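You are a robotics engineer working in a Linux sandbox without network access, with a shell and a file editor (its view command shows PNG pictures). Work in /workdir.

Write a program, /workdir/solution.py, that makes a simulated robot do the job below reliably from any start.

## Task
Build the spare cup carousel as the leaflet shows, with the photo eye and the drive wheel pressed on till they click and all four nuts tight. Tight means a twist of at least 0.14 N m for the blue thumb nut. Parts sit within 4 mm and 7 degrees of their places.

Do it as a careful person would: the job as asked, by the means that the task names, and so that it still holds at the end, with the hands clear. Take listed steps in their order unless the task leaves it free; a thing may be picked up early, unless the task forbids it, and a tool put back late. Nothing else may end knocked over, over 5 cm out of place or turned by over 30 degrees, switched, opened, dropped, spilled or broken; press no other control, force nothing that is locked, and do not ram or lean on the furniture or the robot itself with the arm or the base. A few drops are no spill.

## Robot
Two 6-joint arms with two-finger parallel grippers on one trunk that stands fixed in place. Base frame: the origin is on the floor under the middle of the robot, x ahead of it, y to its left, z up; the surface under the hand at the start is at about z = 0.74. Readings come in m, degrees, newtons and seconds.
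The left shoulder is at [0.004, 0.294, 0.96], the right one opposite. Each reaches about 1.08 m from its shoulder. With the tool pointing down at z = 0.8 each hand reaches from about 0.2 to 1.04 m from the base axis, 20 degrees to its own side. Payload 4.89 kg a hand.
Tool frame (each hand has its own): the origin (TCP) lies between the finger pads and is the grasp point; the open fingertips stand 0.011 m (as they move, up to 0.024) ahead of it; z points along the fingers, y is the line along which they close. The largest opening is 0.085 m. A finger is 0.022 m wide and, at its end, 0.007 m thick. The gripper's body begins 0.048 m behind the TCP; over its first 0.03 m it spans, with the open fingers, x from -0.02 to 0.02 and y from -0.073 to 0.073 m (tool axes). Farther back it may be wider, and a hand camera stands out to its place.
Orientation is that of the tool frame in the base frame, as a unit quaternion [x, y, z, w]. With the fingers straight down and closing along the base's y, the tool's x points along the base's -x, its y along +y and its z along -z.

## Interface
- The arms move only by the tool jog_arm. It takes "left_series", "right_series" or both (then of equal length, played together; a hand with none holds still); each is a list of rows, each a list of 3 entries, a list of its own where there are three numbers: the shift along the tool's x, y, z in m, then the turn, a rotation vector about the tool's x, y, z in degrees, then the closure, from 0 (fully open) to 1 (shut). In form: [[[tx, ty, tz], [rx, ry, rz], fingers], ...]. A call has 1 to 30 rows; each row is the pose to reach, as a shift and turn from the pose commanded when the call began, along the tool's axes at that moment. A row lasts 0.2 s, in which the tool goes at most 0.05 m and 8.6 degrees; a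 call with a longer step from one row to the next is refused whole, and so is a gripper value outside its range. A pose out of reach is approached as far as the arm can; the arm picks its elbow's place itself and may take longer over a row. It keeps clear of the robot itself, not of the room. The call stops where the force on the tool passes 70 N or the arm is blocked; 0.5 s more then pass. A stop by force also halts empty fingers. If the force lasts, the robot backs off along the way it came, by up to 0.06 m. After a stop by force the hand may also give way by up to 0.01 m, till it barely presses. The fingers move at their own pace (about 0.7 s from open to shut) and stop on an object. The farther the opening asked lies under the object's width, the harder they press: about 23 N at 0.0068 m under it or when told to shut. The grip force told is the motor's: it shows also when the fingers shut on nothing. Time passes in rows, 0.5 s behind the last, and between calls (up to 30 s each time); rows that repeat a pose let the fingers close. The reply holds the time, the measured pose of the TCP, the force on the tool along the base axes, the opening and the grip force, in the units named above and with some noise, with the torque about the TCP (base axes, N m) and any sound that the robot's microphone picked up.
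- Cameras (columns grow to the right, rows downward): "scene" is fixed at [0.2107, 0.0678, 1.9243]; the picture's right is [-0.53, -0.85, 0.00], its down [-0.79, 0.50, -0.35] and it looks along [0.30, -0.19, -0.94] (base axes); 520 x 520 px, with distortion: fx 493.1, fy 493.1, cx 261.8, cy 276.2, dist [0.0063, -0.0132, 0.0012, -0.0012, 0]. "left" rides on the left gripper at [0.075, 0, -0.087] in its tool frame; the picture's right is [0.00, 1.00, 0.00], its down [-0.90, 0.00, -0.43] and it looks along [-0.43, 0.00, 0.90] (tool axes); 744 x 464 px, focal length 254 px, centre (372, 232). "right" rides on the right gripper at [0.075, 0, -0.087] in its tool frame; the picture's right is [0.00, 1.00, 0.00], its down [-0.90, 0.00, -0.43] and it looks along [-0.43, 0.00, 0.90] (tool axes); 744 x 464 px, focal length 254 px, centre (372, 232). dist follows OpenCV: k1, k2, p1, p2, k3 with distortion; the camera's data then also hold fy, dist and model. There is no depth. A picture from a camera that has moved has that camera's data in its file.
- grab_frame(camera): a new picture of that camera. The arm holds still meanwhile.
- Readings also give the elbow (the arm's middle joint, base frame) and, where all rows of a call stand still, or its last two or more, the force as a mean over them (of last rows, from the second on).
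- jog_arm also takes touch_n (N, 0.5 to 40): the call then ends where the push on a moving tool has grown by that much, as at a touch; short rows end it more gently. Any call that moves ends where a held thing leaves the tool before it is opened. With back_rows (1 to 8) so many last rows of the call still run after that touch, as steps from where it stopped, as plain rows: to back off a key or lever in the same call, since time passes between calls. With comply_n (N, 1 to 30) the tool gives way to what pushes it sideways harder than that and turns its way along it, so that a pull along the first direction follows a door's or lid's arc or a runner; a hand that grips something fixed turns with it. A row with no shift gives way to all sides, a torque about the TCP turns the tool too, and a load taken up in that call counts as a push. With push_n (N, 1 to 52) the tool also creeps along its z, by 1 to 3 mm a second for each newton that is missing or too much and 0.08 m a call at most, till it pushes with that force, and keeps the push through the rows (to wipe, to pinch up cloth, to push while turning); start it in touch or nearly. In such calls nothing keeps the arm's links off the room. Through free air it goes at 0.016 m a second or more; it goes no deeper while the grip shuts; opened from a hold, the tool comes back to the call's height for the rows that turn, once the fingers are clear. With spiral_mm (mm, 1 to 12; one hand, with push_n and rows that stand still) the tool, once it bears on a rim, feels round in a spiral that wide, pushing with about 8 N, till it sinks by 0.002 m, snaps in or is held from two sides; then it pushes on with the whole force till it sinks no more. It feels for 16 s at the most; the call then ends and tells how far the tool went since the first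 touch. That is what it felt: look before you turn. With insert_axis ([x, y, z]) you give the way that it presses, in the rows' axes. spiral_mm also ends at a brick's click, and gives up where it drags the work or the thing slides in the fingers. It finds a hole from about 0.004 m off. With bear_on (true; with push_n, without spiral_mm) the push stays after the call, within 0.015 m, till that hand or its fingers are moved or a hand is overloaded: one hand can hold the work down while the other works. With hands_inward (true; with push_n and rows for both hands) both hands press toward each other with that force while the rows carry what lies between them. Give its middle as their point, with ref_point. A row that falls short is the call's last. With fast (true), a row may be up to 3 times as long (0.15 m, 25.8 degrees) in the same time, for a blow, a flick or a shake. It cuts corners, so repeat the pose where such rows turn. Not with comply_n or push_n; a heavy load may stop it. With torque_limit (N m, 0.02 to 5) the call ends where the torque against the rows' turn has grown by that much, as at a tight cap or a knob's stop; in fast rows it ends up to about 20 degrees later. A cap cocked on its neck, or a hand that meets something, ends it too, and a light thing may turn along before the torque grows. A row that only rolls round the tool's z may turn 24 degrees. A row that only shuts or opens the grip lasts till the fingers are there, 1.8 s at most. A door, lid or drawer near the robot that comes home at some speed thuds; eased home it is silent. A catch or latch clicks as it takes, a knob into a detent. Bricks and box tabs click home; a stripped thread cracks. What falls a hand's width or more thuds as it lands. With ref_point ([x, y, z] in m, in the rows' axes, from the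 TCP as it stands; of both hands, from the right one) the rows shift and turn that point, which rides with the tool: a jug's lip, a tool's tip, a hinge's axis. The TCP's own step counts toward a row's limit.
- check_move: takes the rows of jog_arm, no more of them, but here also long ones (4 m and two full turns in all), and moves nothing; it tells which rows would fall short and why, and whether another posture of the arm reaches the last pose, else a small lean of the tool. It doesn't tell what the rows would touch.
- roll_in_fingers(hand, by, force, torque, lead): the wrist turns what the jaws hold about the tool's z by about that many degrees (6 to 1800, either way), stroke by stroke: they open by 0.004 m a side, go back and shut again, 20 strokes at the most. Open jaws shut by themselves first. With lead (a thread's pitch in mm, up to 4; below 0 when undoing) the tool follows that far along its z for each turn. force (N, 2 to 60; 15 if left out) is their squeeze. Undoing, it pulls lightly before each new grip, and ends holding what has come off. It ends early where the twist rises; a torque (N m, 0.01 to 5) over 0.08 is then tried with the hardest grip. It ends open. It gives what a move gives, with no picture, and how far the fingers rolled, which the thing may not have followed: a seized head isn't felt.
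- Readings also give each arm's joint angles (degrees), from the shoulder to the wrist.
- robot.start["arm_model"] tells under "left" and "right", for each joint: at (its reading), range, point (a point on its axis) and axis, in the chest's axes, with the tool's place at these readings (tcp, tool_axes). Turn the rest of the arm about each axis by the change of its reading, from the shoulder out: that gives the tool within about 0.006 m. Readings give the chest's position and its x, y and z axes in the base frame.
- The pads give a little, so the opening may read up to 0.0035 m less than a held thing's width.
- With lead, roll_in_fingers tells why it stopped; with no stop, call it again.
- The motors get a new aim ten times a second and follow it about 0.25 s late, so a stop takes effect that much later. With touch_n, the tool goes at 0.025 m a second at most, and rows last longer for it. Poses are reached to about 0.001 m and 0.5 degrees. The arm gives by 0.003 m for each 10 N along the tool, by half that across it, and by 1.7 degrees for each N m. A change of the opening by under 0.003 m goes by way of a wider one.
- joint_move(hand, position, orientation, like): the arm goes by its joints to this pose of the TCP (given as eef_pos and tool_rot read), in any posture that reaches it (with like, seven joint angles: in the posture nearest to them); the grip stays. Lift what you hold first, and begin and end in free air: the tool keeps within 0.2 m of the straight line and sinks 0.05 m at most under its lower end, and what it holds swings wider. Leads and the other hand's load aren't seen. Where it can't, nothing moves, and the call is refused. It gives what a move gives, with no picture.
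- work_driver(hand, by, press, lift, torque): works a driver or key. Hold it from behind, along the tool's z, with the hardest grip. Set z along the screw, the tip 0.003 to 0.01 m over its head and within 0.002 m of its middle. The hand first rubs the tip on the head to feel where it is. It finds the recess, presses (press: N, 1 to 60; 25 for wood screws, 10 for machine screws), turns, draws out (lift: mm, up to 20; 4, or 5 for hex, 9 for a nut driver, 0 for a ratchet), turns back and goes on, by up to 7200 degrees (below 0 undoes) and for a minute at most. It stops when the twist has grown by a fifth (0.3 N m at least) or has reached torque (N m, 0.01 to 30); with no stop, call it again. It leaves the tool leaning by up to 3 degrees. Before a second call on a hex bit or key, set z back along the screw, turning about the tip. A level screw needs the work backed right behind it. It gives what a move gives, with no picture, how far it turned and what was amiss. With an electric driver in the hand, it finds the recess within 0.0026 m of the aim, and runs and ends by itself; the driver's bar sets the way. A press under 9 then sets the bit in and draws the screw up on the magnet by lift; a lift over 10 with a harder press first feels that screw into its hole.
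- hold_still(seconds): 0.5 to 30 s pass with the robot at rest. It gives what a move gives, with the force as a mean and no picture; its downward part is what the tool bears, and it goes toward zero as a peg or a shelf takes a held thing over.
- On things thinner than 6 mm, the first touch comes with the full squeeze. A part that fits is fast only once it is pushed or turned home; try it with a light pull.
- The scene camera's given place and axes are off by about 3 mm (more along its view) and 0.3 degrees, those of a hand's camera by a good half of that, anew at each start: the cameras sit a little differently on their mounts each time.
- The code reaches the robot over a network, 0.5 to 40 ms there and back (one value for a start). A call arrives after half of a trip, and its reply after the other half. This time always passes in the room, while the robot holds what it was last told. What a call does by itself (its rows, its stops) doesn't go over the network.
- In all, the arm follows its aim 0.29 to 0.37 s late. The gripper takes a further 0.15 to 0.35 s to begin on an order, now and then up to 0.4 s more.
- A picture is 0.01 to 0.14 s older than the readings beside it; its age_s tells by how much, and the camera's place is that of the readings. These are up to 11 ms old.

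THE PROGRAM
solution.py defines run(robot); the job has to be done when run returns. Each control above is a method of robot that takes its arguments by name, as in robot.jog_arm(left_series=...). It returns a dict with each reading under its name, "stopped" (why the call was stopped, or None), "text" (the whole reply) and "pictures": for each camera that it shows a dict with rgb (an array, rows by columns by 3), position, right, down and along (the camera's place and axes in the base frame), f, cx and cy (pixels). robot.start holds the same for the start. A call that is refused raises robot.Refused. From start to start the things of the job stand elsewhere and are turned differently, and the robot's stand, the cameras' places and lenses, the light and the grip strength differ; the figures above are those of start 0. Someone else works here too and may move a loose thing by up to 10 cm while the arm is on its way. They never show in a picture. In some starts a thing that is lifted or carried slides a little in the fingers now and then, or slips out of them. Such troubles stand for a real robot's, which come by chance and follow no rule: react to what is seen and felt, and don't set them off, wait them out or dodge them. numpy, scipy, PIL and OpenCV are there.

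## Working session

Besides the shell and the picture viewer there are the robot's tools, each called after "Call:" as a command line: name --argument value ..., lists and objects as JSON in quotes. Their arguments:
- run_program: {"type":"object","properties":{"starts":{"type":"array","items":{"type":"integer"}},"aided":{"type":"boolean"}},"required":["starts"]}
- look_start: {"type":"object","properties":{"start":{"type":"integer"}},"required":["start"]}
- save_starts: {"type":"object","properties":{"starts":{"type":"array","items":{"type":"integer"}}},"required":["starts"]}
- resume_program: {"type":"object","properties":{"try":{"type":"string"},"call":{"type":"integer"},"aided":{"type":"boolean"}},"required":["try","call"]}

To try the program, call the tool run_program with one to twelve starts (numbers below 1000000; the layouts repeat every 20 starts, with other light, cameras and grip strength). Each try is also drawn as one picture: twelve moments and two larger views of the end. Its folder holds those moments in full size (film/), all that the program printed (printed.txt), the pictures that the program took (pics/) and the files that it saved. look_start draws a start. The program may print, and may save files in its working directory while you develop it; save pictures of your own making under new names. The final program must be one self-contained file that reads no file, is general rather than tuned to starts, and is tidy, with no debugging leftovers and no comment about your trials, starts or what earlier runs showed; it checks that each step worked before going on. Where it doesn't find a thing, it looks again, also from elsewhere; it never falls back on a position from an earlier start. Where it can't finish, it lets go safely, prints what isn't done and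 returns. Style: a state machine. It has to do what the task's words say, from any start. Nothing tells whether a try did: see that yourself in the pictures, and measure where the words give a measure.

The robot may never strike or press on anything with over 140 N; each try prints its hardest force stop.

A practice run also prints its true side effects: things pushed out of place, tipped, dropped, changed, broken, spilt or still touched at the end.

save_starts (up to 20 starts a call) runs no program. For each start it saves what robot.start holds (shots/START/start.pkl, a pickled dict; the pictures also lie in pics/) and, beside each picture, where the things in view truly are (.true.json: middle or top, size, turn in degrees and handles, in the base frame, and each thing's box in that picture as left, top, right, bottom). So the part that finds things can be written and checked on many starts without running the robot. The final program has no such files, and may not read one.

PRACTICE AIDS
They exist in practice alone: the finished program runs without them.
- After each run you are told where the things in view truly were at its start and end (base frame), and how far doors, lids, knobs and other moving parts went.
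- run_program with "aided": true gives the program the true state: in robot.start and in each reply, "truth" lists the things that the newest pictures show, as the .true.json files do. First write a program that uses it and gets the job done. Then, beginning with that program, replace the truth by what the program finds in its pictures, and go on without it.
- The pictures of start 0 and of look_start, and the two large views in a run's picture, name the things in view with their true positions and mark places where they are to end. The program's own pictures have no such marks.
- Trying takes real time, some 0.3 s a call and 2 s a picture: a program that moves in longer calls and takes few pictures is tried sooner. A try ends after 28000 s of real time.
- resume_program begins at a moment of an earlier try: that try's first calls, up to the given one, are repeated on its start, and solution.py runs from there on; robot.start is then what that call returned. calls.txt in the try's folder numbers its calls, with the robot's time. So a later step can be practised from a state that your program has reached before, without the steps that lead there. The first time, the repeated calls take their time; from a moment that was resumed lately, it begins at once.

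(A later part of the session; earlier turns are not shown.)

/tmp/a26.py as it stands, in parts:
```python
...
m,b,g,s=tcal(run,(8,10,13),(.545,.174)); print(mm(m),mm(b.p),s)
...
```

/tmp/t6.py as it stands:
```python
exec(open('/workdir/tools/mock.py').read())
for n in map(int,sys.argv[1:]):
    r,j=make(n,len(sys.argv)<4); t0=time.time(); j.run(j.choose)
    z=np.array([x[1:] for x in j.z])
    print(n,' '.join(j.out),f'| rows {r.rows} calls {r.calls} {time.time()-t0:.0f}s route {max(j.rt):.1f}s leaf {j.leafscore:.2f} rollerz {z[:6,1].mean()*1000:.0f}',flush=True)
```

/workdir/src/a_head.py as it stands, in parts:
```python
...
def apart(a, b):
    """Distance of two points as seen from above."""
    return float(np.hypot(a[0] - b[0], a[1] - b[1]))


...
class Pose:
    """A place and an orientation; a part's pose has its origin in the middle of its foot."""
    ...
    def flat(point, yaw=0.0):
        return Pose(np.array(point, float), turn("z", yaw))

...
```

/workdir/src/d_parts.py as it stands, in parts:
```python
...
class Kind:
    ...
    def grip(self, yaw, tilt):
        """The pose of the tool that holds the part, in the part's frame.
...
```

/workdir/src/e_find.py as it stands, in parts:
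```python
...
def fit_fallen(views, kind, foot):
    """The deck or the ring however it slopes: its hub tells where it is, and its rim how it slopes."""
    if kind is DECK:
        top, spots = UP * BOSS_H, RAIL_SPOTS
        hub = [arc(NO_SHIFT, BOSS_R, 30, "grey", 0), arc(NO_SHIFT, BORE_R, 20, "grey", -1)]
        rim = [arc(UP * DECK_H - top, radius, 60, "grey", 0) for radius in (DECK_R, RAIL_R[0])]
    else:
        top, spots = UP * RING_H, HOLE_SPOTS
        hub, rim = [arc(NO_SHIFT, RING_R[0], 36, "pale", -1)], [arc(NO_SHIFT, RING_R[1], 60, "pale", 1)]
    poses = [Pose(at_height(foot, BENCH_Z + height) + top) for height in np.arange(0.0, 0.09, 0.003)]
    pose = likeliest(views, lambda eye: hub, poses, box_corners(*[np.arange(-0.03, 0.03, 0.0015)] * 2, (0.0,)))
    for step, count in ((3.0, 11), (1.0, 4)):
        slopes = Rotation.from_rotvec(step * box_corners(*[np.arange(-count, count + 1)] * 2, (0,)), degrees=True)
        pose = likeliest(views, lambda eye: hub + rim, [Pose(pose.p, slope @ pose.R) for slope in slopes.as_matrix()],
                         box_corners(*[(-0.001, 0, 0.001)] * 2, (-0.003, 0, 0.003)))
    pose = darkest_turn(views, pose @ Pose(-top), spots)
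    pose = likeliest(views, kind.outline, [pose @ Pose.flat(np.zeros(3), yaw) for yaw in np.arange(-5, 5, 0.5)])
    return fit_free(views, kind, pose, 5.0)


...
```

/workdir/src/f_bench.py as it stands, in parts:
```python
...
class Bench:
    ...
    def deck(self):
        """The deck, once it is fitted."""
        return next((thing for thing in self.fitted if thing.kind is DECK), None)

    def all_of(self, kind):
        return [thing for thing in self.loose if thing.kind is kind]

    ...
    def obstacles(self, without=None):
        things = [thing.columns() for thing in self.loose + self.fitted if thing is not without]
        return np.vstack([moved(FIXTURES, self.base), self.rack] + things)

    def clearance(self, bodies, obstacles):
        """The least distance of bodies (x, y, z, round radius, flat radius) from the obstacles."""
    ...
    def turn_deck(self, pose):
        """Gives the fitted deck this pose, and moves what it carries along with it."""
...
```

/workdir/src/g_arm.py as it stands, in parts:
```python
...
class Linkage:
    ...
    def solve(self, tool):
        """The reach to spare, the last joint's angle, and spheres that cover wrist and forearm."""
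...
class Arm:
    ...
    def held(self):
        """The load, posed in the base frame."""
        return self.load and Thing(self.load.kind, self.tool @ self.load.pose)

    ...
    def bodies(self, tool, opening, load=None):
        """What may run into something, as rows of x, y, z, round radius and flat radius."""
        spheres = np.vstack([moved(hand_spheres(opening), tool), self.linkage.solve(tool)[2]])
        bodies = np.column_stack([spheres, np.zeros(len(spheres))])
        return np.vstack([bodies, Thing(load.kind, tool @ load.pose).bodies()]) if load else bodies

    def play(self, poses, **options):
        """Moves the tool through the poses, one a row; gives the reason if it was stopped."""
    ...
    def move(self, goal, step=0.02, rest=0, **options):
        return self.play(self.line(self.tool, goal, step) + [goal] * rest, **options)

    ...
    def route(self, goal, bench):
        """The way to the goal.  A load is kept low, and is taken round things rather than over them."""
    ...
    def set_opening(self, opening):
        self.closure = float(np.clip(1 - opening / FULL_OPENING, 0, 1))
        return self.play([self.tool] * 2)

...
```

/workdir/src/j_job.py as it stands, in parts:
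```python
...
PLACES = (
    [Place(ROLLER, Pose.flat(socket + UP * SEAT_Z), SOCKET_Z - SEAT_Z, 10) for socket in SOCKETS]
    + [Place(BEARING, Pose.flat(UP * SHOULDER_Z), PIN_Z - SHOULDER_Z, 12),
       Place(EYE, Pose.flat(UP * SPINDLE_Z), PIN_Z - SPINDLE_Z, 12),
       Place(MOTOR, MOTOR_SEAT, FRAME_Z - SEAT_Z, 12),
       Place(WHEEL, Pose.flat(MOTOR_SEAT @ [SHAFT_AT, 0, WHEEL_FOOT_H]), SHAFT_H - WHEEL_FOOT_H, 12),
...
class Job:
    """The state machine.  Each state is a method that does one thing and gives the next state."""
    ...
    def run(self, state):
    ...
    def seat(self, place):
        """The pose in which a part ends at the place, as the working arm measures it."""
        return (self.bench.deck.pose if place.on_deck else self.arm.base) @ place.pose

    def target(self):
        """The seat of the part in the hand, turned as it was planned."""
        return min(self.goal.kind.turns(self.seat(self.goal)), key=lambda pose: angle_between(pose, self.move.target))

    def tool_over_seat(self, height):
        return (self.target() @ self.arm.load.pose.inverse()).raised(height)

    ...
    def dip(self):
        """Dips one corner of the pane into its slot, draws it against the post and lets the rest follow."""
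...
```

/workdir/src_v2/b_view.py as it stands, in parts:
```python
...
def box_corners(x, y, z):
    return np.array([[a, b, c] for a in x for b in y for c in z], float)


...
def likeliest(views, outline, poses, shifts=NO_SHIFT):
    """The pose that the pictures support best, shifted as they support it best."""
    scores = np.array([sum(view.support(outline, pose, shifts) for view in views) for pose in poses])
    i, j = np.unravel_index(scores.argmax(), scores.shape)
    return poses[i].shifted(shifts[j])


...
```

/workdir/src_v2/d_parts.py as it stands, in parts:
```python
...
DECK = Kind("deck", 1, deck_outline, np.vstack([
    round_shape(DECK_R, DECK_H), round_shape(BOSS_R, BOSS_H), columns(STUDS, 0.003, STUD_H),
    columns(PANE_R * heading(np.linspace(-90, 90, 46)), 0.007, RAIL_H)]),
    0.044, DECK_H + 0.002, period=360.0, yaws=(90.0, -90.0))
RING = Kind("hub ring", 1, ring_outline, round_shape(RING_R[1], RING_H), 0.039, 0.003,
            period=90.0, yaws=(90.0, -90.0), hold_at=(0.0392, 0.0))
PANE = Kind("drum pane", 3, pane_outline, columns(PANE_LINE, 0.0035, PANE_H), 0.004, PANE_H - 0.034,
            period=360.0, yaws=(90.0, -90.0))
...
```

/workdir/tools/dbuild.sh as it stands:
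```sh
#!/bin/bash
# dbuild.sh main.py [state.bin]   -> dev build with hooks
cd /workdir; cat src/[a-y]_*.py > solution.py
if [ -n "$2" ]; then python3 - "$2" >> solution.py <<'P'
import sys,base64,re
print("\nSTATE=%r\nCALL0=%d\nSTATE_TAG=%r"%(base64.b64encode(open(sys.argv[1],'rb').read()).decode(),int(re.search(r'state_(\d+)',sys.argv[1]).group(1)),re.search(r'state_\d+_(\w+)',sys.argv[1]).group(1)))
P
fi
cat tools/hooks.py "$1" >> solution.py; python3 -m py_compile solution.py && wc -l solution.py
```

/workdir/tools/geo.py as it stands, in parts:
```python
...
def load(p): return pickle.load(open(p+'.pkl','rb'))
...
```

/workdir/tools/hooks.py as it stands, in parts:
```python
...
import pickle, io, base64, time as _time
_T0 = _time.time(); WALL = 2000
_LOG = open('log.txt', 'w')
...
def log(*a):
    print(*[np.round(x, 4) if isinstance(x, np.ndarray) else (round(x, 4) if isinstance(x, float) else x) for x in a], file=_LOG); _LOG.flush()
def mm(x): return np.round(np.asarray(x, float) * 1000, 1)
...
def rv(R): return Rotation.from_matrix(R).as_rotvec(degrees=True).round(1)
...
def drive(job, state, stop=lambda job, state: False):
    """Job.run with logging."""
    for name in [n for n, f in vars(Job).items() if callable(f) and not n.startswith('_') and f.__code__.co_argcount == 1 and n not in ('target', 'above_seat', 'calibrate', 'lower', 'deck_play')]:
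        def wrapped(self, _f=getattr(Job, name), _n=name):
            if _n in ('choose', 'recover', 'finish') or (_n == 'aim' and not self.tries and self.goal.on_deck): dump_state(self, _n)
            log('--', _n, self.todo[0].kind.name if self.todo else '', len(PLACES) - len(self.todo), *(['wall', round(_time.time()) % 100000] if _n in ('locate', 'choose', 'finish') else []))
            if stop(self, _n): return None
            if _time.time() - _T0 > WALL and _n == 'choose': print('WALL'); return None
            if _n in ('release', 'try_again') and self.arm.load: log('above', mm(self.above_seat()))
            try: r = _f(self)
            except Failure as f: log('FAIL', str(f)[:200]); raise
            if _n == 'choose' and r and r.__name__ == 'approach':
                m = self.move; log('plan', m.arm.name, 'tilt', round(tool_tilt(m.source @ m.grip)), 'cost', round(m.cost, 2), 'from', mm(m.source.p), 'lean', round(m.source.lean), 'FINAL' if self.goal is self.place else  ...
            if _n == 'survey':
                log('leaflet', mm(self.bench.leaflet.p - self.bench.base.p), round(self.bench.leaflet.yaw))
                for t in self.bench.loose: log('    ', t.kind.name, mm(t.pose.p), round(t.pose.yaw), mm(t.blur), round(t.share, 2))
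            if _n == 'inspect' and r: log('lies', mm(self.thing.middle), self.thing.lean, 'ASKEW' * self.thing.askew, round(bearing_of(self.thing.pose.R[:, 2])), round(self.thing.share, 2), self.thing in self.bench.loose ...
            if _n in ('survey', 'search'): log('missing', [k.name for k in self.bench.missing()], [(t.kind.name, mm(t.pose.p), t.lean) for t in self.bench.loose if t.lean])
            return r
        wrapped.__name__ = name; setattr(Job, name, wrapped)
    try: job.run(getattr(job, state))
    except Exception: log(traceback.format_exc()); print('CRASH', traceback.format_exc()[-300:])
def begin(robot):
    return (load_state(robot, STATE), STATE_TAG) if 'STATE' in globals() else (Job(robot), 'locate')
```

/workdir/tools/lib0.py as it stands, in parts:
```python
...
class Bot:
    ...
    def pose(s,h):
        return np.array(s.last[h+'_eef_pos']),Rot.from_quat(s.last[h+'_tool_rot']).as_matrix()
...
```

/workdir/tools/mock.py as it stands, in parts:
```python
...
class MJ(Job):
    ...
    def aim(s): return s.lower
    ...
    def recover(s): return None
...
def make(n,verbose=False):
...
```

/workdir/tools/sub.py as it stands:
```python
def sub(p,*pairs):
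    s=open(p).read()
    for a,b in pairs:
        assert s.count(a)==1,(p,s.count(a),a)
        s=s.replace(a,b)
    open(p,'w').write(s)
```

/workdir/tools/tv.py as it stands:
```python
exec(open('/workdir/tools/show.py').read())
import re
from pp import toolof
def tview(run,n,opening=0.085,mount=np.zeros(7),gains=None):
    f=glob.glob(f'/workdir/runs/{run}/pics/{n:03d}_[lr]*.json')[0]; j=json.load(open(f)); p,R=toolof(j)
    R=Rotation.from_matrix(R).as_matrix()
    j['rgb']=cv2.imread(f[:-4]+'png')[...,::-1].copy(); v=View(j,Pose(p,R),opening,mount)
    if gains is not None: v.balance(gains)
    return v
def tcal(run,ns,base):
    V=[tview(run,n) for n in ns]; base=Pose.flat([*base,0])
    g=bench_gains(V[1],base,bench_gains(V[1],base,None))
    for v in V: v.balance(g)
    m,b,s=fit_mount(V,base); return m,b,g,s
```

View /workdir/view/a.png

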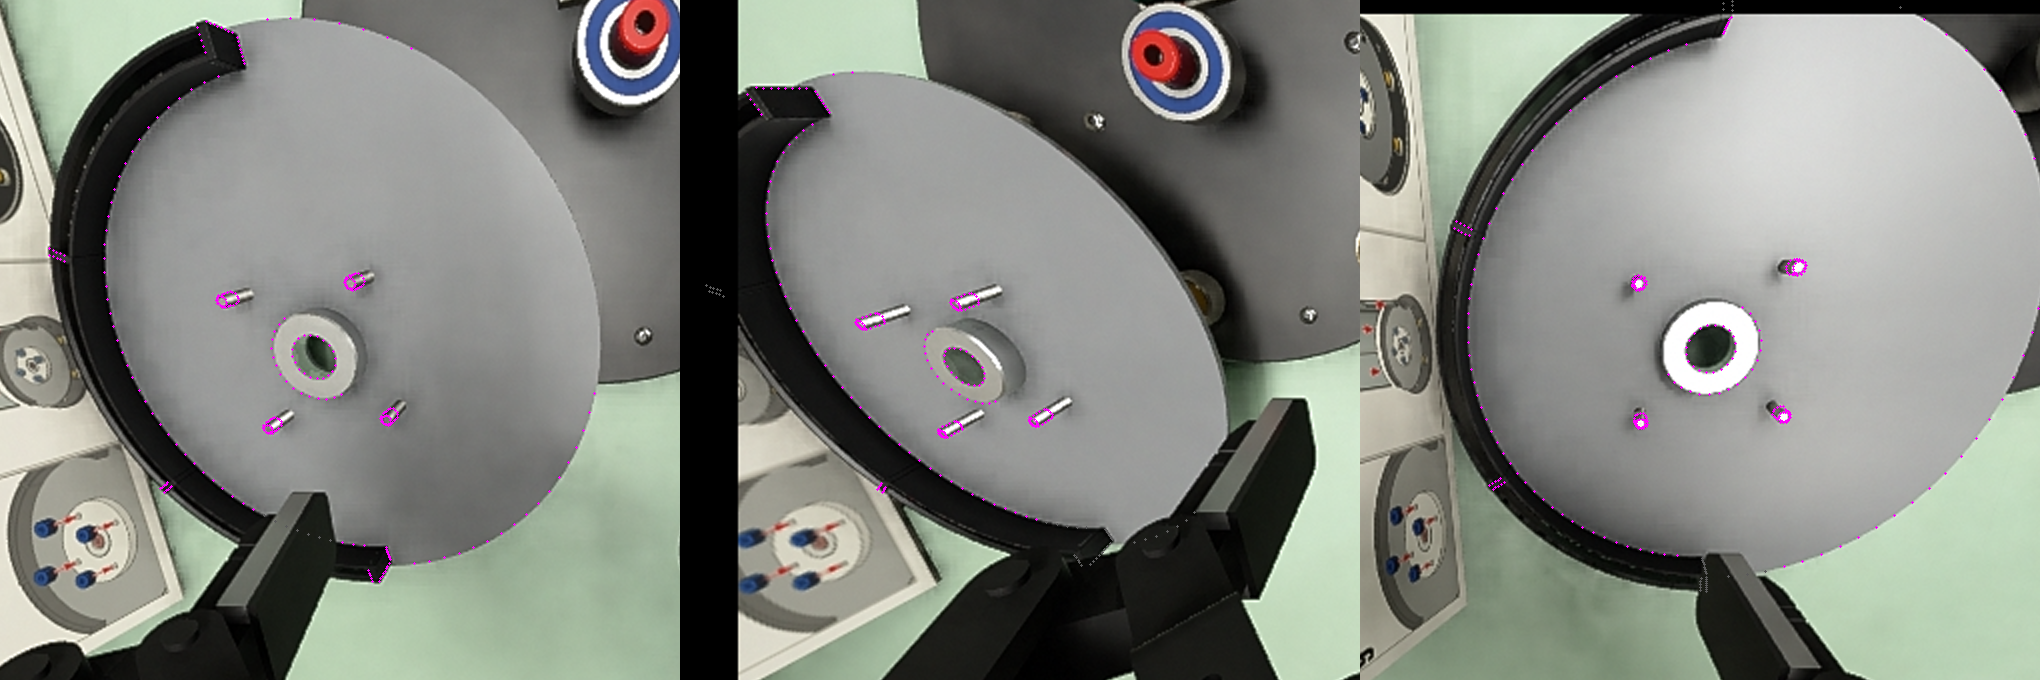

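```bash
cd /workdir; grep -n "def likeliest" -A22 src/b_view.py; cat /tmp/a26.py; cat tools/mock.py
```

```text
204:def likeliest(views, outline, poses, shifts=NO_SHIFT):
205-    """The pose that the pictures support best, shifted as they support it best."""
206-    scores = np.array([sum(view.support(outline, pose, shifts) for view in views) for pose in poses])
207-    i, j = np.unravel_index(scores.argmax(), scores.shape)
208-    return poses[i].shifted(shifts[j])
209-
210-
211-Fit = namedtuple("Fit", "values share")
212-
213-
214-def fit_outline(views, outline, pose_of, start, spread, reaches=(4, 2.5, 1.5), least=8, adjust=None):
215-    """Moves a model till its outline lies on the edges in the pictures.
216-
217-    outline(eye) gives the model's edges as seen from a point in the model's own frame, and
218-    pose_of(values) the model's pose.  spread tells how far each value may be from its start.
219-    adjust(values) may change the views.  The result tells what share of the outline fits.
220-    """
221-    start, spread = np.array(start, float), np.array(spread, float)
222-    values, share = start, 0.0
223-    for reach in reaches:
224-        pose, marks, expected = pose_of(values), [], 0
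225-        for view in views:
226-            parts = []
exec(open('/workdir/tools/tv.py').read())
run='025_start151'
m,b,g,s=tcal(run,(8,10,13),(.545,.174)); print(mm(m),mm(b.p),s)
L=pickle.load(open('/tmp/leaf11.pkl','rb')); B=Bench(b,Pose(L[0],L[1])); B.upset|={DECK,RING}
V={}
for n in (232,246,249,252,255,258,261,265,268,283,292):
    v=V[n]=tview(run,n,0.085,m,g); v.balance(bench_gains(v,b,g)); t0=time.time()
    out=[]
    for k in (DECK,RING):
        sheet = box_corners((0,), (-LEAFLET_HALF_W - 0.01, LEAFLET_HALF_W + 0.01), (-0.01, LEAFLET_LENGTH + 0.01))
        t=spot_fallen(v,b,k,v.hull_mask(v.project(B.leaflet@sheet)))
        out+=[k.name,[(mm(t.pose.p),t.askew) for t in B.spot_large(v,k)],t and mm(t.pose.p)]
    print(n,*out,round(time.time()-t0,1))
t0=time.time(); t=fit_fallen([V[249],V[252],V[261]],DECK,np.array([.70,.265,.76])); print(time.time()-t0,t and (mm(t.pose.p),t.pose.lean,t.pose.yaw,t.share))
ims=[draw(V[n],[(deck_outline,t.pose)],half=170,scale=2) for n in (249,252,261)]
t0=time.time(); t=fit_fallen([V[246],V[255],V[258]],RING,np.array([.675,-.06,.76])); print(time.time()-t0,t and (mm(t.pose.p),t.pose.lean,t.pose.yaw,t.share))
mont(ims,3)
exec(open('/workdir/tools/show.py').read())
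K={'roller':ROLLER,'bearing':BEARING,'eye':EYE,'wheel':WHEEL,'nut':NUT,'motor':MOTOR,'deck':DECK,'ring':RING,'pane':PANE}
class Fake:
    class Refused(Exception): pass
    def __init__(s,n):
        s.start=pickle.load(open(f'/workdir/shots/{n}/start.pkl','rb')); s.r=dict(s.start); s.rows=0; s.calls=0; s.job=None; s.worst=(1,'')
    def jog_arm(s,**k):
        h='left' if 'left_series' in k else 'right'; rows=k[h+'_series']; s.rows+=len(rows); s.calls+=1
        T=Pose(np.array(s.r[h+'_eef_pos']),Rotation.from_quat(s.r[h+'_tool_rot']).as_matrix()); prev=Pose(np.zeros(3))
        assert 1<=len(rows)<=30
        for t,r,c in rows:
            P=Pose(np.array(t),Rotation.from_rotvec(r,degrees=True).as_matrix())
            assert np.linalg.norm(P.p-prev.p)<0.05 and angle_between(P,prev)<8.6,(P.p-prev.p,angle_between(P,prev)); prev=P
            assert 0<=c<=1
        T=T@P; s.r[h+'_eef_pos']=T.p; s.r[h+'_tool_rot']=Rotation.from_matrix(T.R).as_quat()
        s.r[h+'_grip_width']=0.085*(1-c) if c<1 else s.job.thing.kind.span(s.job.move.grip)
        s.r[h+'_ft_force']=[0,0,-3]
        return {**s.r,'stopped':None,'text':'heard: snap'}
    def roll_in_fingers(s,**k): s.r[k['hand']+'_grip_width']=0.032; return {**s.r,'stopped':'twist','text':'','fingers rolled':2160}
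class MJ(Job):
    def look(s,large=()): return None,list(s.bench.loose)
    def aim(s): return s.lower
    def catch(s):
        with suppress(Failure): Job.catch(type("X",(),dict(arm=s.arm,goal=s.goal,try_again=None,screw=None))())
        s.arm.move(s.tool_over_seat(0.0057)); return s.screw
    def check(s): s.todo.pop(0); s.turns=s.mishaps=s.steps=0; return s.choose
    def recover(s): return None
    def grasp(s):
        m=s.move; s.out.append(f"{s.thing.kind.name.split()[-1][:2]}{m.arm.name[0].upper()}{tool_tilt(m.source@m.grip):.0f}".replace('-0','0').replace('R0','').replace('L0','L')+('' if s.goal is s.place else '*'))
        return Job.grasp(s)
    def carry(s):
        t=time.time(); w=s.arm.route(s.tool_over_seat(s.goal.entry+0.008),s.bench); s.rt.append(time.time()-t)
        z=np.array([(p@s.arm.load.pose.p)[2]-BENCH_Z for p in w]); s.out[-1]+=f':{len(w)}/{z.mean()*1000:.0f}' if s.verbose else ''; s.z.append((s.goal.kind.name,len(w),z.mean(),z.max()))
        return Job.carry(s)
refit=lambda view,thing: thing
def make(n,verbose=False):
    r=Fake(n); j=MJ(r); r.job=j; j.out=[]; j.rt=[]; j.z=[]; j.verbose=verbose
    base=Pose.flat(true_base(n)); V=start_views(n)
    for v in V: v.balance(bench_gains(v,base,None))
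    f=f'/tmp/leaf{n}.pkl'
    if not os.path.exists(f): L=spot_leaflet(V,base); pickle.dump((L[0].p,L[0].R,L[1]),open(f,'wb'))
    L=pickle.load(open(f,'rb')); j.bench=B=Bench(base,Pose(L[0],L[1])); j.leafscore=L[2]
    for a in j.arms: a.base=base
    for t in truth(n):
        k=K[t['name'].split()[-1]]; c=np.array(t['centre'])
        if k is PANE: B.loose.append(Thing(k,Pose.flat([c[0],c[1]-0.008,RACK_Z],-90)))
        else: B.loose.append(Thing(k,Pose.flat(at_height(c,BENCH_Z),(t['yaw']+90*(k is DECK))*(k.period>0))))
    rng=np.random.default_rng(n)
    B.loose=[t for t in B.loose if t.kind is not NUT]+[Thing(NUT,Pose(p)) for p in scene_nuts(n)[:4]]
    for k in B.missing():
        while k in B.missing():
            t=Thing(k,Pose(base.p)); t.pose=Pose(B.free_spots(t)[rng.integers(20)]); B.loose.append(t); j.out.append('+'+k.name[-3:])
    return r,j
def scene_nuts(n):
    f=f'/tmp/nuts{n}.pkl'
    if os.path.exists(f): return pickle.load(open(f,'rb'))
    d=pickle.load(open(f'/workdir/shots/{n}/start.pkl','rb')); base=Pose.flat(true_base(n)); out=[]
    V=start_views(n); v=View(d['pictures']['scene'],V[0].tool,0.085,np.zeros(7)); v.free[:]=True; v.centre=v.centre
    known=[np.array(t['centre']) for t in truth(n)]
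    out=[at_height(t['centre'],BENCH_Z) for t in truth(n) if 'nut' in t['name']]
    for w in V+[v]:
        w.balance(bench_gains(w,base,None))
        if w is v: P=[w.ground((h.min(0)+h.max(0))/2,0.75) for h in blobs(colour_masks(w)['blue']) if cv2.contourArea(h)<90]
        else: P=[t.pose.p for t in spot_small(w,colour_masks(w),lambda *a:BENCH_Z,()) if t.kind is NUT]
        for p in P:
            l=p-base.p
            if -0.2<l[0]<0.42 and abs(l[1])<0.6 and not (l[0]>0.24 and abs(l[1])<0.25) and all(apart(p,q)>0.025 for q in known+out): out.append(at_height(p,BENCH_Z))
    pickle.dump(out,open(f,'wb')); return out
```

```bash
cd /workdir; cat src/d_parts.py | sed -n 1,314p | grep -n -i "pane\|class \|def " | head -90; sed -n '/^class Kind/,$p' src/d_parts.py
```

```text
12:def roller_outline(eye):
22:def bearing_outline(eye):
26:def eye_outline(eye):
33:def wheel_outline(eye):
37:def nut_outline(eye):
45:def motor_outline(eye):
58:def deck_circles(eye):
67:def stud_outline(eye):
72:def deck_marks(eye, nuts=0):
92:def deck_outline(eye, nuts=0):
96:def ring_outline(eye):
103:def pane_top(eye):
104:    """A pane's origin is under its middle, and its x points out of its convex side."""
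105:    return [arc([-PANE_R, 0, PANE_H], PANE_R + side * PANE_HALF_T, 36, "pale", side,
106:                1 - PANE_HALF_ARC, PANE_HALF_ARC - 1) for side in (-1, 1)]
109:def pane_ends(eye):
113:        radial, out = heading(end * PANE_HALF_ARC), heading(end * (PANE_HALF_ARC + 90))
114:        middle = PANE_R * (radial - heading(0.0))
115:        inner, outer = middle - PANE_HALF_T * radial, middle + PANE_HALF_T * radial
118:            edges += [segment(corner + UP * 0.02, corner + UP * PANE_H, corner - middle, count, "pale", 1)
122:            edges.append(segment(corner + UP * 0.02, corner + UP * PANE_H, out, count, "grey", 0))
124:            edges.append(segment(inner + UP * PANE_H, outer + UP * PANE_H, out, 8, "pale", 1))
128:def pane_outline(eye):
129:    return pane_top(eye) + pane_ends(eye)
132:def pane_foot(eye):
133:    """The foot shows through the pane as a pale band, on the side toward the eye."""
134:    ends = np.sign(eye[1]) * np.array([-3.0, PANE_HALF_ARC - 1])
135:    return [arc([-PANE_R, 0, 0], PANE_R + side * PANE_HALF_T, 30, "grey", side, *ends) for side in (-1, 1)]
138:def whole_pane(eye):
139:    return pane_outline(eye) + pane_foot(eye)
142:def columns(points, radius, top):
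148:def moved(shape, pose):
152:def round_shape(radius, top):
156:PANE_AXIS = -PANE_R * heading(0.0)
157:PANE_LINE = PANE_AXIS + PANE_R * heading(np.linspace(-1, 1, 21) * (PANE_HALF_ARC - 0.8))
158:PANE_CORNER = PANE_AXIS + PANE_R * heading(-PANE_HALF_ARC)
162:class Kind:
182:    def height(self):
186:    def radius(self):
190:    def hover(self):
192:        return self.height - self.gap + (0.02 if self.colour or self is PANE else 0.045)
195:    def core(self):
199:    def span(self, grip):
203:    def opening(self, grip):
205:        return self.span(grip) + (0.012 if self is PANE else 0.018)
207:    def grip(self, yaw, tilt):
212:        inset = 0.015 if self is PANE else 0.005
223:    def resting(self, point, yaw, lean=0.0):
228:    def turns(self, pose):
245:    columns(PANE_R * heading(np.linspace(-90, 90, 46)), 0.007, RAIL_H)]),
249:PANE = Kind("drum pane", 3, pane_outline, columns(PANE_LINE, 0.0035, PANE_H), 0.004, PANE_H - 0.034,
252:LARGE_KINDS = (DECK, RING, PANE)
257:class Thing:
271:    def lean(self):
276:    def middle(self):
280:    def foot(self):
285:    def top(self):
290:    def adopt(self, sighting):
293:    def levelled(self, discs, side):
297:    def columns(self):
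303:    def bodies(self):
309:    def corners(self, margin):
class Kind:
    """A sort of part.

    gap is how high over its foot the fingertips end when they hold it, and period the turn after
    which it looks the same (0 if it is round).  It is held at hold_at, with one of the tool's yaws.
    A part with a length can be held by its ends too.
    """
    name: str
    count: int
    outline: callable
    shape: np.ndarray
    width: float
    gap: float
    colour: str = None
    period: float = 0.0
    yaws: tuple = (0.0,)
    hold_at: tuple = (0.0, 0.0)
    length: float = 0.0

    @property
    def height(self):
        return float(self.shape[:, 2].max())

    @property
    def radius(self):
        return float((np.hypot(self.shape[:, 0], self.shape[:, 1]) + self.shape[:, 3]).max())

    @property
    def hover(self):
        """How far above its grip the hand looks at the part."""
        return self.height - self.gap + (0.02 if self.colour or self is PANE else 0.045)

    @property
    def core(self):
        """How high over its foot the middle of its colour is."""
        return 0.014 if self in (ROLLER, BEARING, MOTOR) else self.height / 2

    def span(self, grip):
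        """The part's width between the fingers; grip is the tool's pose in the part's frame."""
        return self.length if self.length and abs(grip.R[0, 1]) > 0.7 else self.width

    def opening(self, grip):
        """How far the fingers open to take the part or to leave it."""
        return self.span(grip) + (0.012 if self is PANE else 0.018)

    def grip(self, yaw, tilt):
        """The pose of the tool that holds the part, in the part's frame.

        Tilts from 45 on are for a part that lies on its side at one end of its way at least.
        """
        inset = 0.015 if self is PANE else 0.005
        cos, sin = np.abs(heading(tilt)[:2])
        along, across = inset * cos + 0.011 * sin, inset * sin + 0.011 * cos
        if abs(tilt) < 45:
            point = at_height(self.hold_at, self.gap + along)
        else:
            height = np.interp(abs(tilt), [45, 135], [along + 0.001, self.height - along - 0.001])
            point = UP * height - heading(yaw) * np.sign(tilt) * max(across + 0.001 - self.width / 2, 0)
        pad = tool_pose(point, yaw, tilt)
        return pad.shifted((inset - tip_reach(self.span(pad))) * pad.R[:, 2])

    def resting(self, point, yaw, lean=0.0):
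        """The part's pose when it rests at the point: upright, on its side (lean 90) or upside down (180)."""
        axes = turn("z", yaw) @ turn("y", lean)
        return Pose(point + (UP * (self.width if lean == 90 else self.height) - axes[:, 2] * self.height) / 2, axes)

    def turns(self, pose):
        """The poses in which the part looks the same as in this one."""
        return [Pose(pose.p, pose.R @ turn("z", yaw)) for yaw in np.arange(0.0, 360.0, self.period or 15.0)]


ROLLER = Kind("ball roller", 6, roller_outline, round_shape(0.012, 0.040), 0.024, 0.018, "yellow")
BEARING = Kind("bearing", 1, bearing_outline, round_shape(0.0235, 0.014), 0.047, 0.0025, "blue")
EYE = Kind("photo eye", 1, eye_outline, round_shape(0.0093, 0.0135), 0.0185, 0.0025, "red")
WHEEL = Kind("drive wheel", 1, wheel_outline, round_shape(0.020, 0.014), 0.040, 0.0025, "red")
NUT = Kind("thumb nut", 4, nut_outline, round_shape(0.0108, 0.014), 0.021, 0.003, "blue")
MOTOR = Kind("gear motor", 1, motor_outline, np.vstack([
    columns(box_corners((-0.012, 0, 0.012), (0,), (0,)), 0.018, MOTOR_H),
    columns(box_corners((-0.025, 0.025), (-0.013, 0.013), (0,)), 0.006, MOTOR_H),
    columns([SHAFT_AT, 0, 0], 0.003, SHAFT_H)]),
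    0.036, 0.0115, "teal", 360.0, (0.0, 180.0, 90.0, -90.0), length=2 * MOTOR_HALF[0])
DECK = Kind("deck", 1, deck_outline, np.vstack([
    round_shape(DECK_R, DECK_H), round_shape(BOSS_R, BOSS_H), columns(STUDS, 0.003, STUD_H),
    columns(PANE_R * heading(np.linspace(-90, 90, 46)), 0.007, RAIL_H)]),
    0.044, DECK_H + 0.002, period=360.0, yaws=(90.0, -90.0))
RING = Kind("hub ring", 1, ring_outline, round_shape(RING_R[1], RING_H), 0.039, 0.003,
            period=90.0, yaws=(90.0, -90.0), hold_at=(0.0392, 0.0))
PANE = Kind("drum pane", 3, pane_outline, columns(PANE_LINE, 0.0035, PANE_H), 0.004, PANE_H - 0.034,
            period=360.0, yaws=(90.0, -90.0))
SMALL_KINDS = (ROLLER, BEARING, EYE, MOTOR, WHEEL, NUT)
LARGE_KINDS = (DECK, RING, PANE)
TUMBLERS = {ROLLER, EYE, NUT}


@dataclass(eq=False)
class Thing:
    """A part where it was last seen, how large a pixel was there and what share of its outline showed.

    It is doubtful if it may have tumbled and hasn't been looked at from all sides since, and askew if
    it may lean on something, so that its pose is only a rough one.
    """
    kind: Kind
    pose: Pose
    blur: float = 0.0
    share: float = 0.0
    doubtful: bool = False
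    askew: bool = False

    @property
    def lean(self):
        """0 if it stands, 90 if it lies and 180 if it is upside down."""
        return 90.0 * round(self.pose.lean / 90)

    @property
    def middle(self):
        return self.pose @ (UP * self.kind.height / 2)

    @property
    def foot(self):
        """The point of the surface under its middle."""
        return self.middle - UP * (self.kind.width if self.lean == 90 else self.kind.height) / 2

    @property
    def top(self):
        """Where the fingertips can press on it."""
        spots = {MOTOR: (0.011, 0, MOTOR_H), DECK: (-0.07, 0, DECK_H), RING: (*RING.hold_at, RING_H)}
        return self.pose @ spots[self.kind] if self.kind in spots else 2 * self.middle - self.foot

    def adopt(self, sighting):
        vars(self).update(vars(sighting))

    def levelled(self, discs, side):
        """Level discs in place of its own, which may slope: at their highest points (side 1) or their lowest (-1)."""
        return moved(discs, self.pose) + np.outer(discs[:, 3], [0, 0, side * np.hypot(*self.pose.R[2, :2]), 0])

    def columns(self):
        if self.lean == 0:
            return self.levelled(self.kind.shape, 1)
        radius = self.kind.radius
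        return columns(self.middle, np.hypot(radius, self.kind.height / 2), self.middle[2] + radius)

    def bodies(self):
        """Its underside, as rows of x, y, z, round radius and flat radius."""
        if self.pose.lean < 10 or self.kind in LARGE_KINDS:
            return np.insert(self.levelled(self.kind.shape * [1, 1, 0, 1], -1), 3, 0.0, axis=1)
        return np.array([[*self.middle, np.hypot(self.kind.radius, self.kind.height / 2), 0.0]])

    def corners(self, margin):
        """Points whose hull covers it."""
        shape = self.kind.shape
        rims = shape[:, None, :3] + (shape[:, None, 3:] + margin) * heading(np.arange(0.0, 360.0, 20.0))
        rims = rims.reshape(-1, 3)
        return self.pose @ np.vstack([rims + UP * margin, rims * [1, 1, 0] - UP * margin])
```

```bash
cd /workdir; python3 - <<'E'
exec(open('tools/sub.py').read())
sub('src/e_find.py',("    pose = likeliest(views, lambda eye: hub, poses, box_corners(*[np.arange(-0.03, 0.03, 0.0015)] * 2, (0.0,)))\n",
"    shifts = np.arange(-0.6 * kind.radius, 0.6 * kind.radius, 0.0015)\n    pose = likeliest(views, lambda eye: hub, poses, box_corners(shifts, shifts, (0.0,)))\n"))
sub('tools/mock.py',("    def aim(s): return s.lower","    def aim(s): return s.dip if s.goal.kind is PANE else s.lower"))
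E
sed -i 's/np.array(\[.70,.265,.76\])/np.array([.665,.225,.76])/' /tmp/a26.py; sed -i 's/^for n in (232.*/for n in (246,249,252,255,258,261):/' /tmp/a26.py
cat tools/show.py | head -20; (python3 /tmp/a26.py | tail -3) & python3 /tmp/t6.py 19; wait
```

```text
exec(open('/workdir/tools/dev.py').read())
def draw(v,items,centre=None,half=70,scale=5):
    """items: list of (outline,pose)"""
    c=v.project(centre if centre is not None else items[0][1].p) if (items or centre is not None) else np.array([372,232])
    x0,y0=int(c[0]-half),int(c[1]-half)
    M=np.array([[scale,0,-x0*scale+(scale-1)/2],[0,scale,-y0*scale+(scale-1)/2]],float)
    im=cv2.warpAffine(np.ascontiguousarray(v.raw[...,::-1]),M,(int(2*half*scale),int(2*half*scale)),flags=cv2.INTER_CUBIC)
    for k,(ol,pose) in enumerate(items):
        for e in ol(pose.inverse()@v.camera.p):
            if len(e.points)==0: continue
            P=pose@e.points; vis=v.lookup(v.free,P)[1]
            for p,ok in zip(v.project(P),vis):
                q=M@[p[0],p[1],1]; cv2.circle(im,(int(round(q[0])),int(round(q[1]))),1,[(255,0,255),(255,255,0),(0,255,0)][k%3] if ok else (90,90,90),-1)
    return im
KN={k.name:k for k in (ROLLER,BEARING,EYE,WHEEL,NUT,MOTOR,DECK,RING,PANE)}
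def held_of(v):
    n,p,R=v.extra['held']; return Thing(KN[n],v.tool@Pose(p,R))
def base_of(v): return Pose(*v.extra['base'])
def mm(x): return np.round(np.asarray(x,float)*1000,1)
261 deck [(array([676.9, 270. , 743. ]), True)] [676.9 270.  743. ] hub ring [] None 0.5
5.148935079574585 (array([705.1, 270.4, 757.7]), 13.057091627028738, -3.477899642473269, 0.7641975308641975)
1.224128007888794 (array([666.3, -49.3, 740.8]), 0.05358299210822733, 57.44782251267219, 1.0)Traceback (most recent call last):
  File "/tmp/t6.py", line 3, in <module>
    r,j=make(n,len(sys.argv)<4); t0=time.time(); j.run(j.choose)
                                                 ~~~~~^^^^^^^^^^
  File "lib", line 1771, in run
  File "lib", line 2210, in turn_deck
  File "lib", line 1604, in stroke
  File "lib", line 1599, in set_opening
  File "lib", line 1496, in play
  File "lib", line 1630, in call
  File "<string>", line 16, in jog_arm
AttributeError: 'NoneType' object has no attribute 'kind'
```

```bash
cd /workdir; python3 - <<'E'
exec(open('tools/sub.py').read())
sub('tools/mock.py',("    def recover(s): return None","    def recover(s): return None\n    def turn_deck(s): s.bench.turn_deck(Pose.flat(s.bench.deck.pose.p,s.bench.base.yaw)); s.out.append('T'); return s.choose\n    def dip(s):\n        P=[]; o=s.arm.play\n        s.arm.play=lambda poses,**k:(P.extend(poses),o(poses,**k))[1]\n        r=Job.dip(s); del s.arm.play\n        ob=s.bench.obstacles(); s.out[-1]+=f'[{min(s.arm.linkage.solve(p)[0] for p in P)*1000:.0f},{max(abs(s.arm.linkage.solve(p)[1]) for p in P):.0f},{min(s.bench.clearance(s.arm.bodies(p,0.004),ob) for p in P)*1000:.0f}]'; return r"))
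E
cat > /tmp/t7.py <<'E'
exec(open('/workdir/tools/mock.py').read())
for n in map(int,sys.argv[1:]):
    r,j=make(n,False); t0=time.time()
    B=j.bench
    for pl in PLACES[:16]:
        t=B.all_of(pl.kind)[0]; B.loose.remove(t); t.pose=j.seat(pl); B.fitted.append(t)
    j.todo=list(PLACES[16:]); j.run(j.choose)
    print(n,' '.join(j.out),f'{time.time()-t0:.0f}s',flush=True)
E
(python3 /tmp/t7.py 19 18 2 10 12 14 0 1 3 4 > /tmp/o1 2>&1) & python3 /tmp/t7.py 5 6 7 8 9 11 13 15 16 17 > /tmp/o2 2>&1; wait; cat /tmp/o1 /tmp/o2
```

```text
The carousel is built.
19 paR12*[55,8,107] paL[70,33,107] T paR12*[55,8,107] paL[16,101,47] T paR12[55,8,54] T 12s
The carousel is built.
18 pa*[40,6,107] paL[116,33,107] T pa*[40,6,107] paL[61,101,47] T pa[40,6,47] T 12s
The carousel is built.
2 pa*[67,9,107] paL[104,29,107] T pa*[67,9,107] paL[42,105,47] T pa[67,9,47] T 11s
The carousel is built.
10 pa*[113,17,107] paL-12[16,20,107] T paR12[30,75,54] pa[116,15,47] T 11s
The carousel is built.
12 pa*[113,17,107] paL-12[17,20,107] T paR12[29,75,54] pa[116,15,47] T 11s
The carousel is built.
14 pa*[113,17,107] paL-12[16,20,107] T paR12[29,75,54] pa[116,15,47] T 12s
The carousel is built.
0 pa[37,125,107] pa[70,73,47] T pa[175,20,47] T 10s
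The carousel is built.
1 pa[14,118,107] pa[60,65,47] T pa[172,10,47] T 9s
The carousel is built.
3 pa[46,121,107] pa[87,69,47] T pa[196,14,47] T 9s
The carousel is built.
4 pa[15,118,107] pa[60,65,47] T pa[173,10,47] T 9s
The carousel is built.
5 +nut pa*[107,8,107] paL[149,29,107] T paR24[55,69,52] pa[110,6,47] T 11s
The carousel is built.
6 pa[76,124,107] pa[112,72,47] T pa[218,19,47] T 10s
The carousel is built.
7 pa[76,124,107] pa[112,72,47] T pa[218,19,47] T 9s
The carousel is built.
8 pa[76,124,107] pa[112,72,47] T pa[218,19,47] T 9s
The carousel is built.
9 +nut pa[46,121,107] pa[87,69,47] T pa[196,14,47] T 9s
The carousel is built.
11 paL[254,32,107] paL[191,104,47] T pa[153,3,47] T 14s
The carousel is built.
13 pa[46,121,107] pa[87,69,47] T pa[197,14,47] T 10s
The carousel is built.
15 +nut pa[82,119,107] pa[126,67,47] T pa[236,13,47] T 10s
The carousel is built.
16 pa[38,125,107] pa[70,73,47] T pa[175,20,47] T 9s
The carousel is built.
17 pa[113,122,107] pa[152,71,47] T pa[259,18,47] T 10s
```

```bash
cd /workdir; cat > /tmp/e6.py <<'E'
_dip = Job.dip
def _dip2(self):
    log('predip', mm(self.arm.held.pose.p - self.target().p), rv(self.arm.load.pose.R @ self.move.grip.R), 'deck', round(self.bench.deck.pose.yaw,1))
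    r = _dip(self); log('dipped', r.__name__, mm(self.arm.held.pose.p - self.target().p), rv(self.arm.held.pose.R @ self.target().R.T)); return r
Job.dip = _dip2
def run(robot):
    job,state=begin(robot); rng=np.random.default_rng(abs(int(robot.start['left_ft_force'][0]*10+robot.start['right_ft_force'][2]*100+robot.start['left_eef_pos'][0]*1e5)))
    done={}; _carry=Job.carry
    if state=='locate': job.todo=[PLACES[i] for i in (0,2,4,6,8,9,10,11,16,17,18)]
    def carry(self):
        k=self.goal.kind; arm=self.arm
        want = DECK if self.bench.base.p[0]<0.6 else RING
        if k is not want or done.get(k) or self.goal is not self.place: return _carry(self)
        done[k]=1
        way=arm.route(self.tool_over_seat(self.goal.standoff),self.bench)
        near=[i for i,p in enumerate(way) if apart((p@arm.load.pose).p,self.bench.base.p)<(0.13 if k is DECK else 0.09)]; n=near[0]+1
        arm.play(way[:n]); load=arm.load; log('DROP',k.name,mm(arm.held.pose.p),'r',mm(apart(arm.held.pose.p,self.bench.base.p)))
        arm.load=None; arm.set_opening(arm.opening+0.008); arm.load=load; arm.set_opening(0.0)
        log('REGRIPPED'); return _carry(self)
    Job.carry=carry
    drive(job,state)
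E
sed -i "s/'calibrate', 'lower', 'deck_play'/'calibrate', 'lower', 'deck_play'/" tools/hooks.py; sed -i 's/WALL = 2000/WALL = 1300/' tools/hooks.py
tools/dbuild.sh /tmp/e6.py
```

```text
2404 solution.py
```

Call:
run_program --starts '[158,151]'

```text
start 158: the program ran to its end; ended at 662 s after 327 calls; force stops 0; side effects: none; picture: runs/026_start158/film.png
truly, at the start (base frame, m): yellow ball roller middle [0.601, -0.327, 0.76], turned -150.0 degrees; yellow ball roller middle [0.611, 0.035, 0.76], turned 149.0 degrees; yellow ball roller middle [0.6, -0.041, 0.76], turned 78.0 degrees; yellow ball roller middle [0.587, -0.145, 0.76], turned 26.0 degrees; yellow ball roller middle [0.669, -0.353, 0.76], turned -7.0 degrees; yellow ball roller middle [0.585, -0.203, 0.76], turned -112.0 degrees; ball bearing middle [0.664, -0.04, 0.747], turned 133.0 degrees; green gear motor middle [0.654, -0.211, 0.757], turned 30.0 degrees; carousel deck middle [0.742, 0.557, 0.758], turned 95.0 degrees; hub ring middle [0.803, -0.044, 0.746], turned 161.0 degrees; curved drum pane middle [0.795, -0.182, 0.825], turned 0.0 degrees; curved drum pane middle [0.795, -0.218, 0.825], turned 0.0 degrees; curved drum pane middle [0.795, -0.254, 0.825], turned 0.0 degrees; red photo eye middle [0.566, 0.017, 0.747], turned 111.0 degrees; orange drive wheel middle [0.912, -0.225, 0.747], turned 146.0 degrees; blue thumb nut middle [0.514, -0.105, 0.747], turned -162.0 degrees
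truly, at the end (base frame, m): yellow ball roller middle [0.601, -0.327, 0.76], turned -150.0 degrees; yellow ball roller middle [0.637, 0.075, 0.772], turned 86.0 degrees; yellow ball roller middle [0.669, -0.353, 0.76], turned -7.0 degrees; yellow ball roller middle [0.585, -0.203, 0.76], turned -112.0 degrees; green gear motor middle [0.695, 0.109, 0.769], turned -90.0 degrees; carousel deck middle [0.694, 0.174, 0.796], turned -90.0 degrees; hub ring middle [0.695, 0.174, 0.801], turned 179.0 degrees; curved drum pane middle [0.753, 0.278, 0.875], turned 150.0 degrees; curved drum pane middle [0.814, 0.175, 0.875], turned 90.0 degrees; curved drum pane middle [0.755, 0.071, 0.875], turned 30.0 degrees; red photo eye middle [0.566, 0.017, 0.747], turned 111.0 degrees; blue thumb nut middle [0.514, -0.105, 0.747], turned -162.0 degrees; blue thumb nut middle [0.928, -0.111, 0.747], turned 108.0 degrees; blue thumb nut middle [0.54, 0.343, 0.747], turned 166.0 degrees; blue thumb nut middle [0.906, 0.137, 0.747], turned 166.0 degrees; box of seals middle [0.58, -0.65, 0.754], turned 6.0 degrees
Mishap: the hub ring slipped out of the fingers
The carousel is built.

start 151: the program ran to its end; ended at 552 s after 264 calls; force stops 0; side effects: none; picture: runs/026_start151/film.png
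truly, at the start (base frame, m): yellow ball roller middle [0.415, -0.054, 0.76], turned -26.0 degrees; yellow ball roller middle [0.497, -0.224, 0.76], turned 56.0 degrees; yellow ball roller middle [0.421, 0.028, 0.76], turned -40.0 degrees; yellow ball roller middle [0.42, -0.261, 0.76], turned -155.0 degrees; yellow ball roller middle [0.404, -0.142, 0.76], turned 30.0 degrees; yellow ball roller middle [0.676, -0.352, 0.76], turned 170.0 degrees; ball bearing middle [0.521, -0.054, 0.747], turned -36.0 degrees; green gear motor middle [0.493, -0.145, 0.757], turned 3.0 degrees; carousel deck middle [0.554, 0.574, 0.758], turned 128.0 degrees; hub ring middle [0.667, -0.049, 0.746], turned -123.0 degrees; curved drum pane middle [0.645, -0.182, 0.825], turned 0.0 degrees; curved drum pane middle [0.645, -0.218, 0.825], turned 0.0 degrees; curved drum pane middle [0.645, -0.254, 0.825], turned 0.0 degrees; red photo eye middle [0.396, 0.071, 0.747], turned -84.0 degrees; orange drive wheel middle [0.588, -0.329, 0.747], turned -33.0 degrees; blue thumb nut middle [0.483, -0.312, 0.747], turned 14.0 degrees
truly, at the end (base frame, m): yellow ball roller middle [0.497, -0.224, 0.76], turned 56.0 degrees; yellow ball roller middle [0.42, -0.261, 0.76], turned -155.0 degrees; yellow ball roller middle [0.676, -0.352, 0.76], turned 170.0 degrees; green gear motor middle [0.545, 0.108, 0.769], turned -90.0 degrees; carousel deck middle [0.544, 0.174, 0.796], turned -91.0 degrees; hub ring middle [0.544, 0.174, 0.801], turned -91.0 degrees; curved drum pane middle [0.605, 0.276, 0.875], turned 149.0 degrees; curved drum pane middle [0.664, 0.172, 0.875], turned 89.0 degrees; curved drum pane middle [0.603, 0.069, 0.875], turned 29.0 degrees; red photo eye middle [0.396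, 0.071, 0.747], turned -84.0 degrees; blue thumb nut middle [0.483, -0.312, 0.747], turned 14.0 degrees; blue thumb nut middle [0.425, -0.198, 0.747], turned -64.0 degrees; blue thumb nut middle [0.477, 0.012, 0.747], turned 41.0 degrees; blue thumb nut middle [0.77, 0.223, 0.747], turned -9.0 degrees; box of seals middle [0.43, -0.65, 0.754], turned 6.0 degrees; box of grease middle [0.555, -0.645, 0.755], turned 3.0 degrees
Mishap: the ball roller is no longer where it was
Mishap: the deck slipped out of the fingers
The carousel is built.
```

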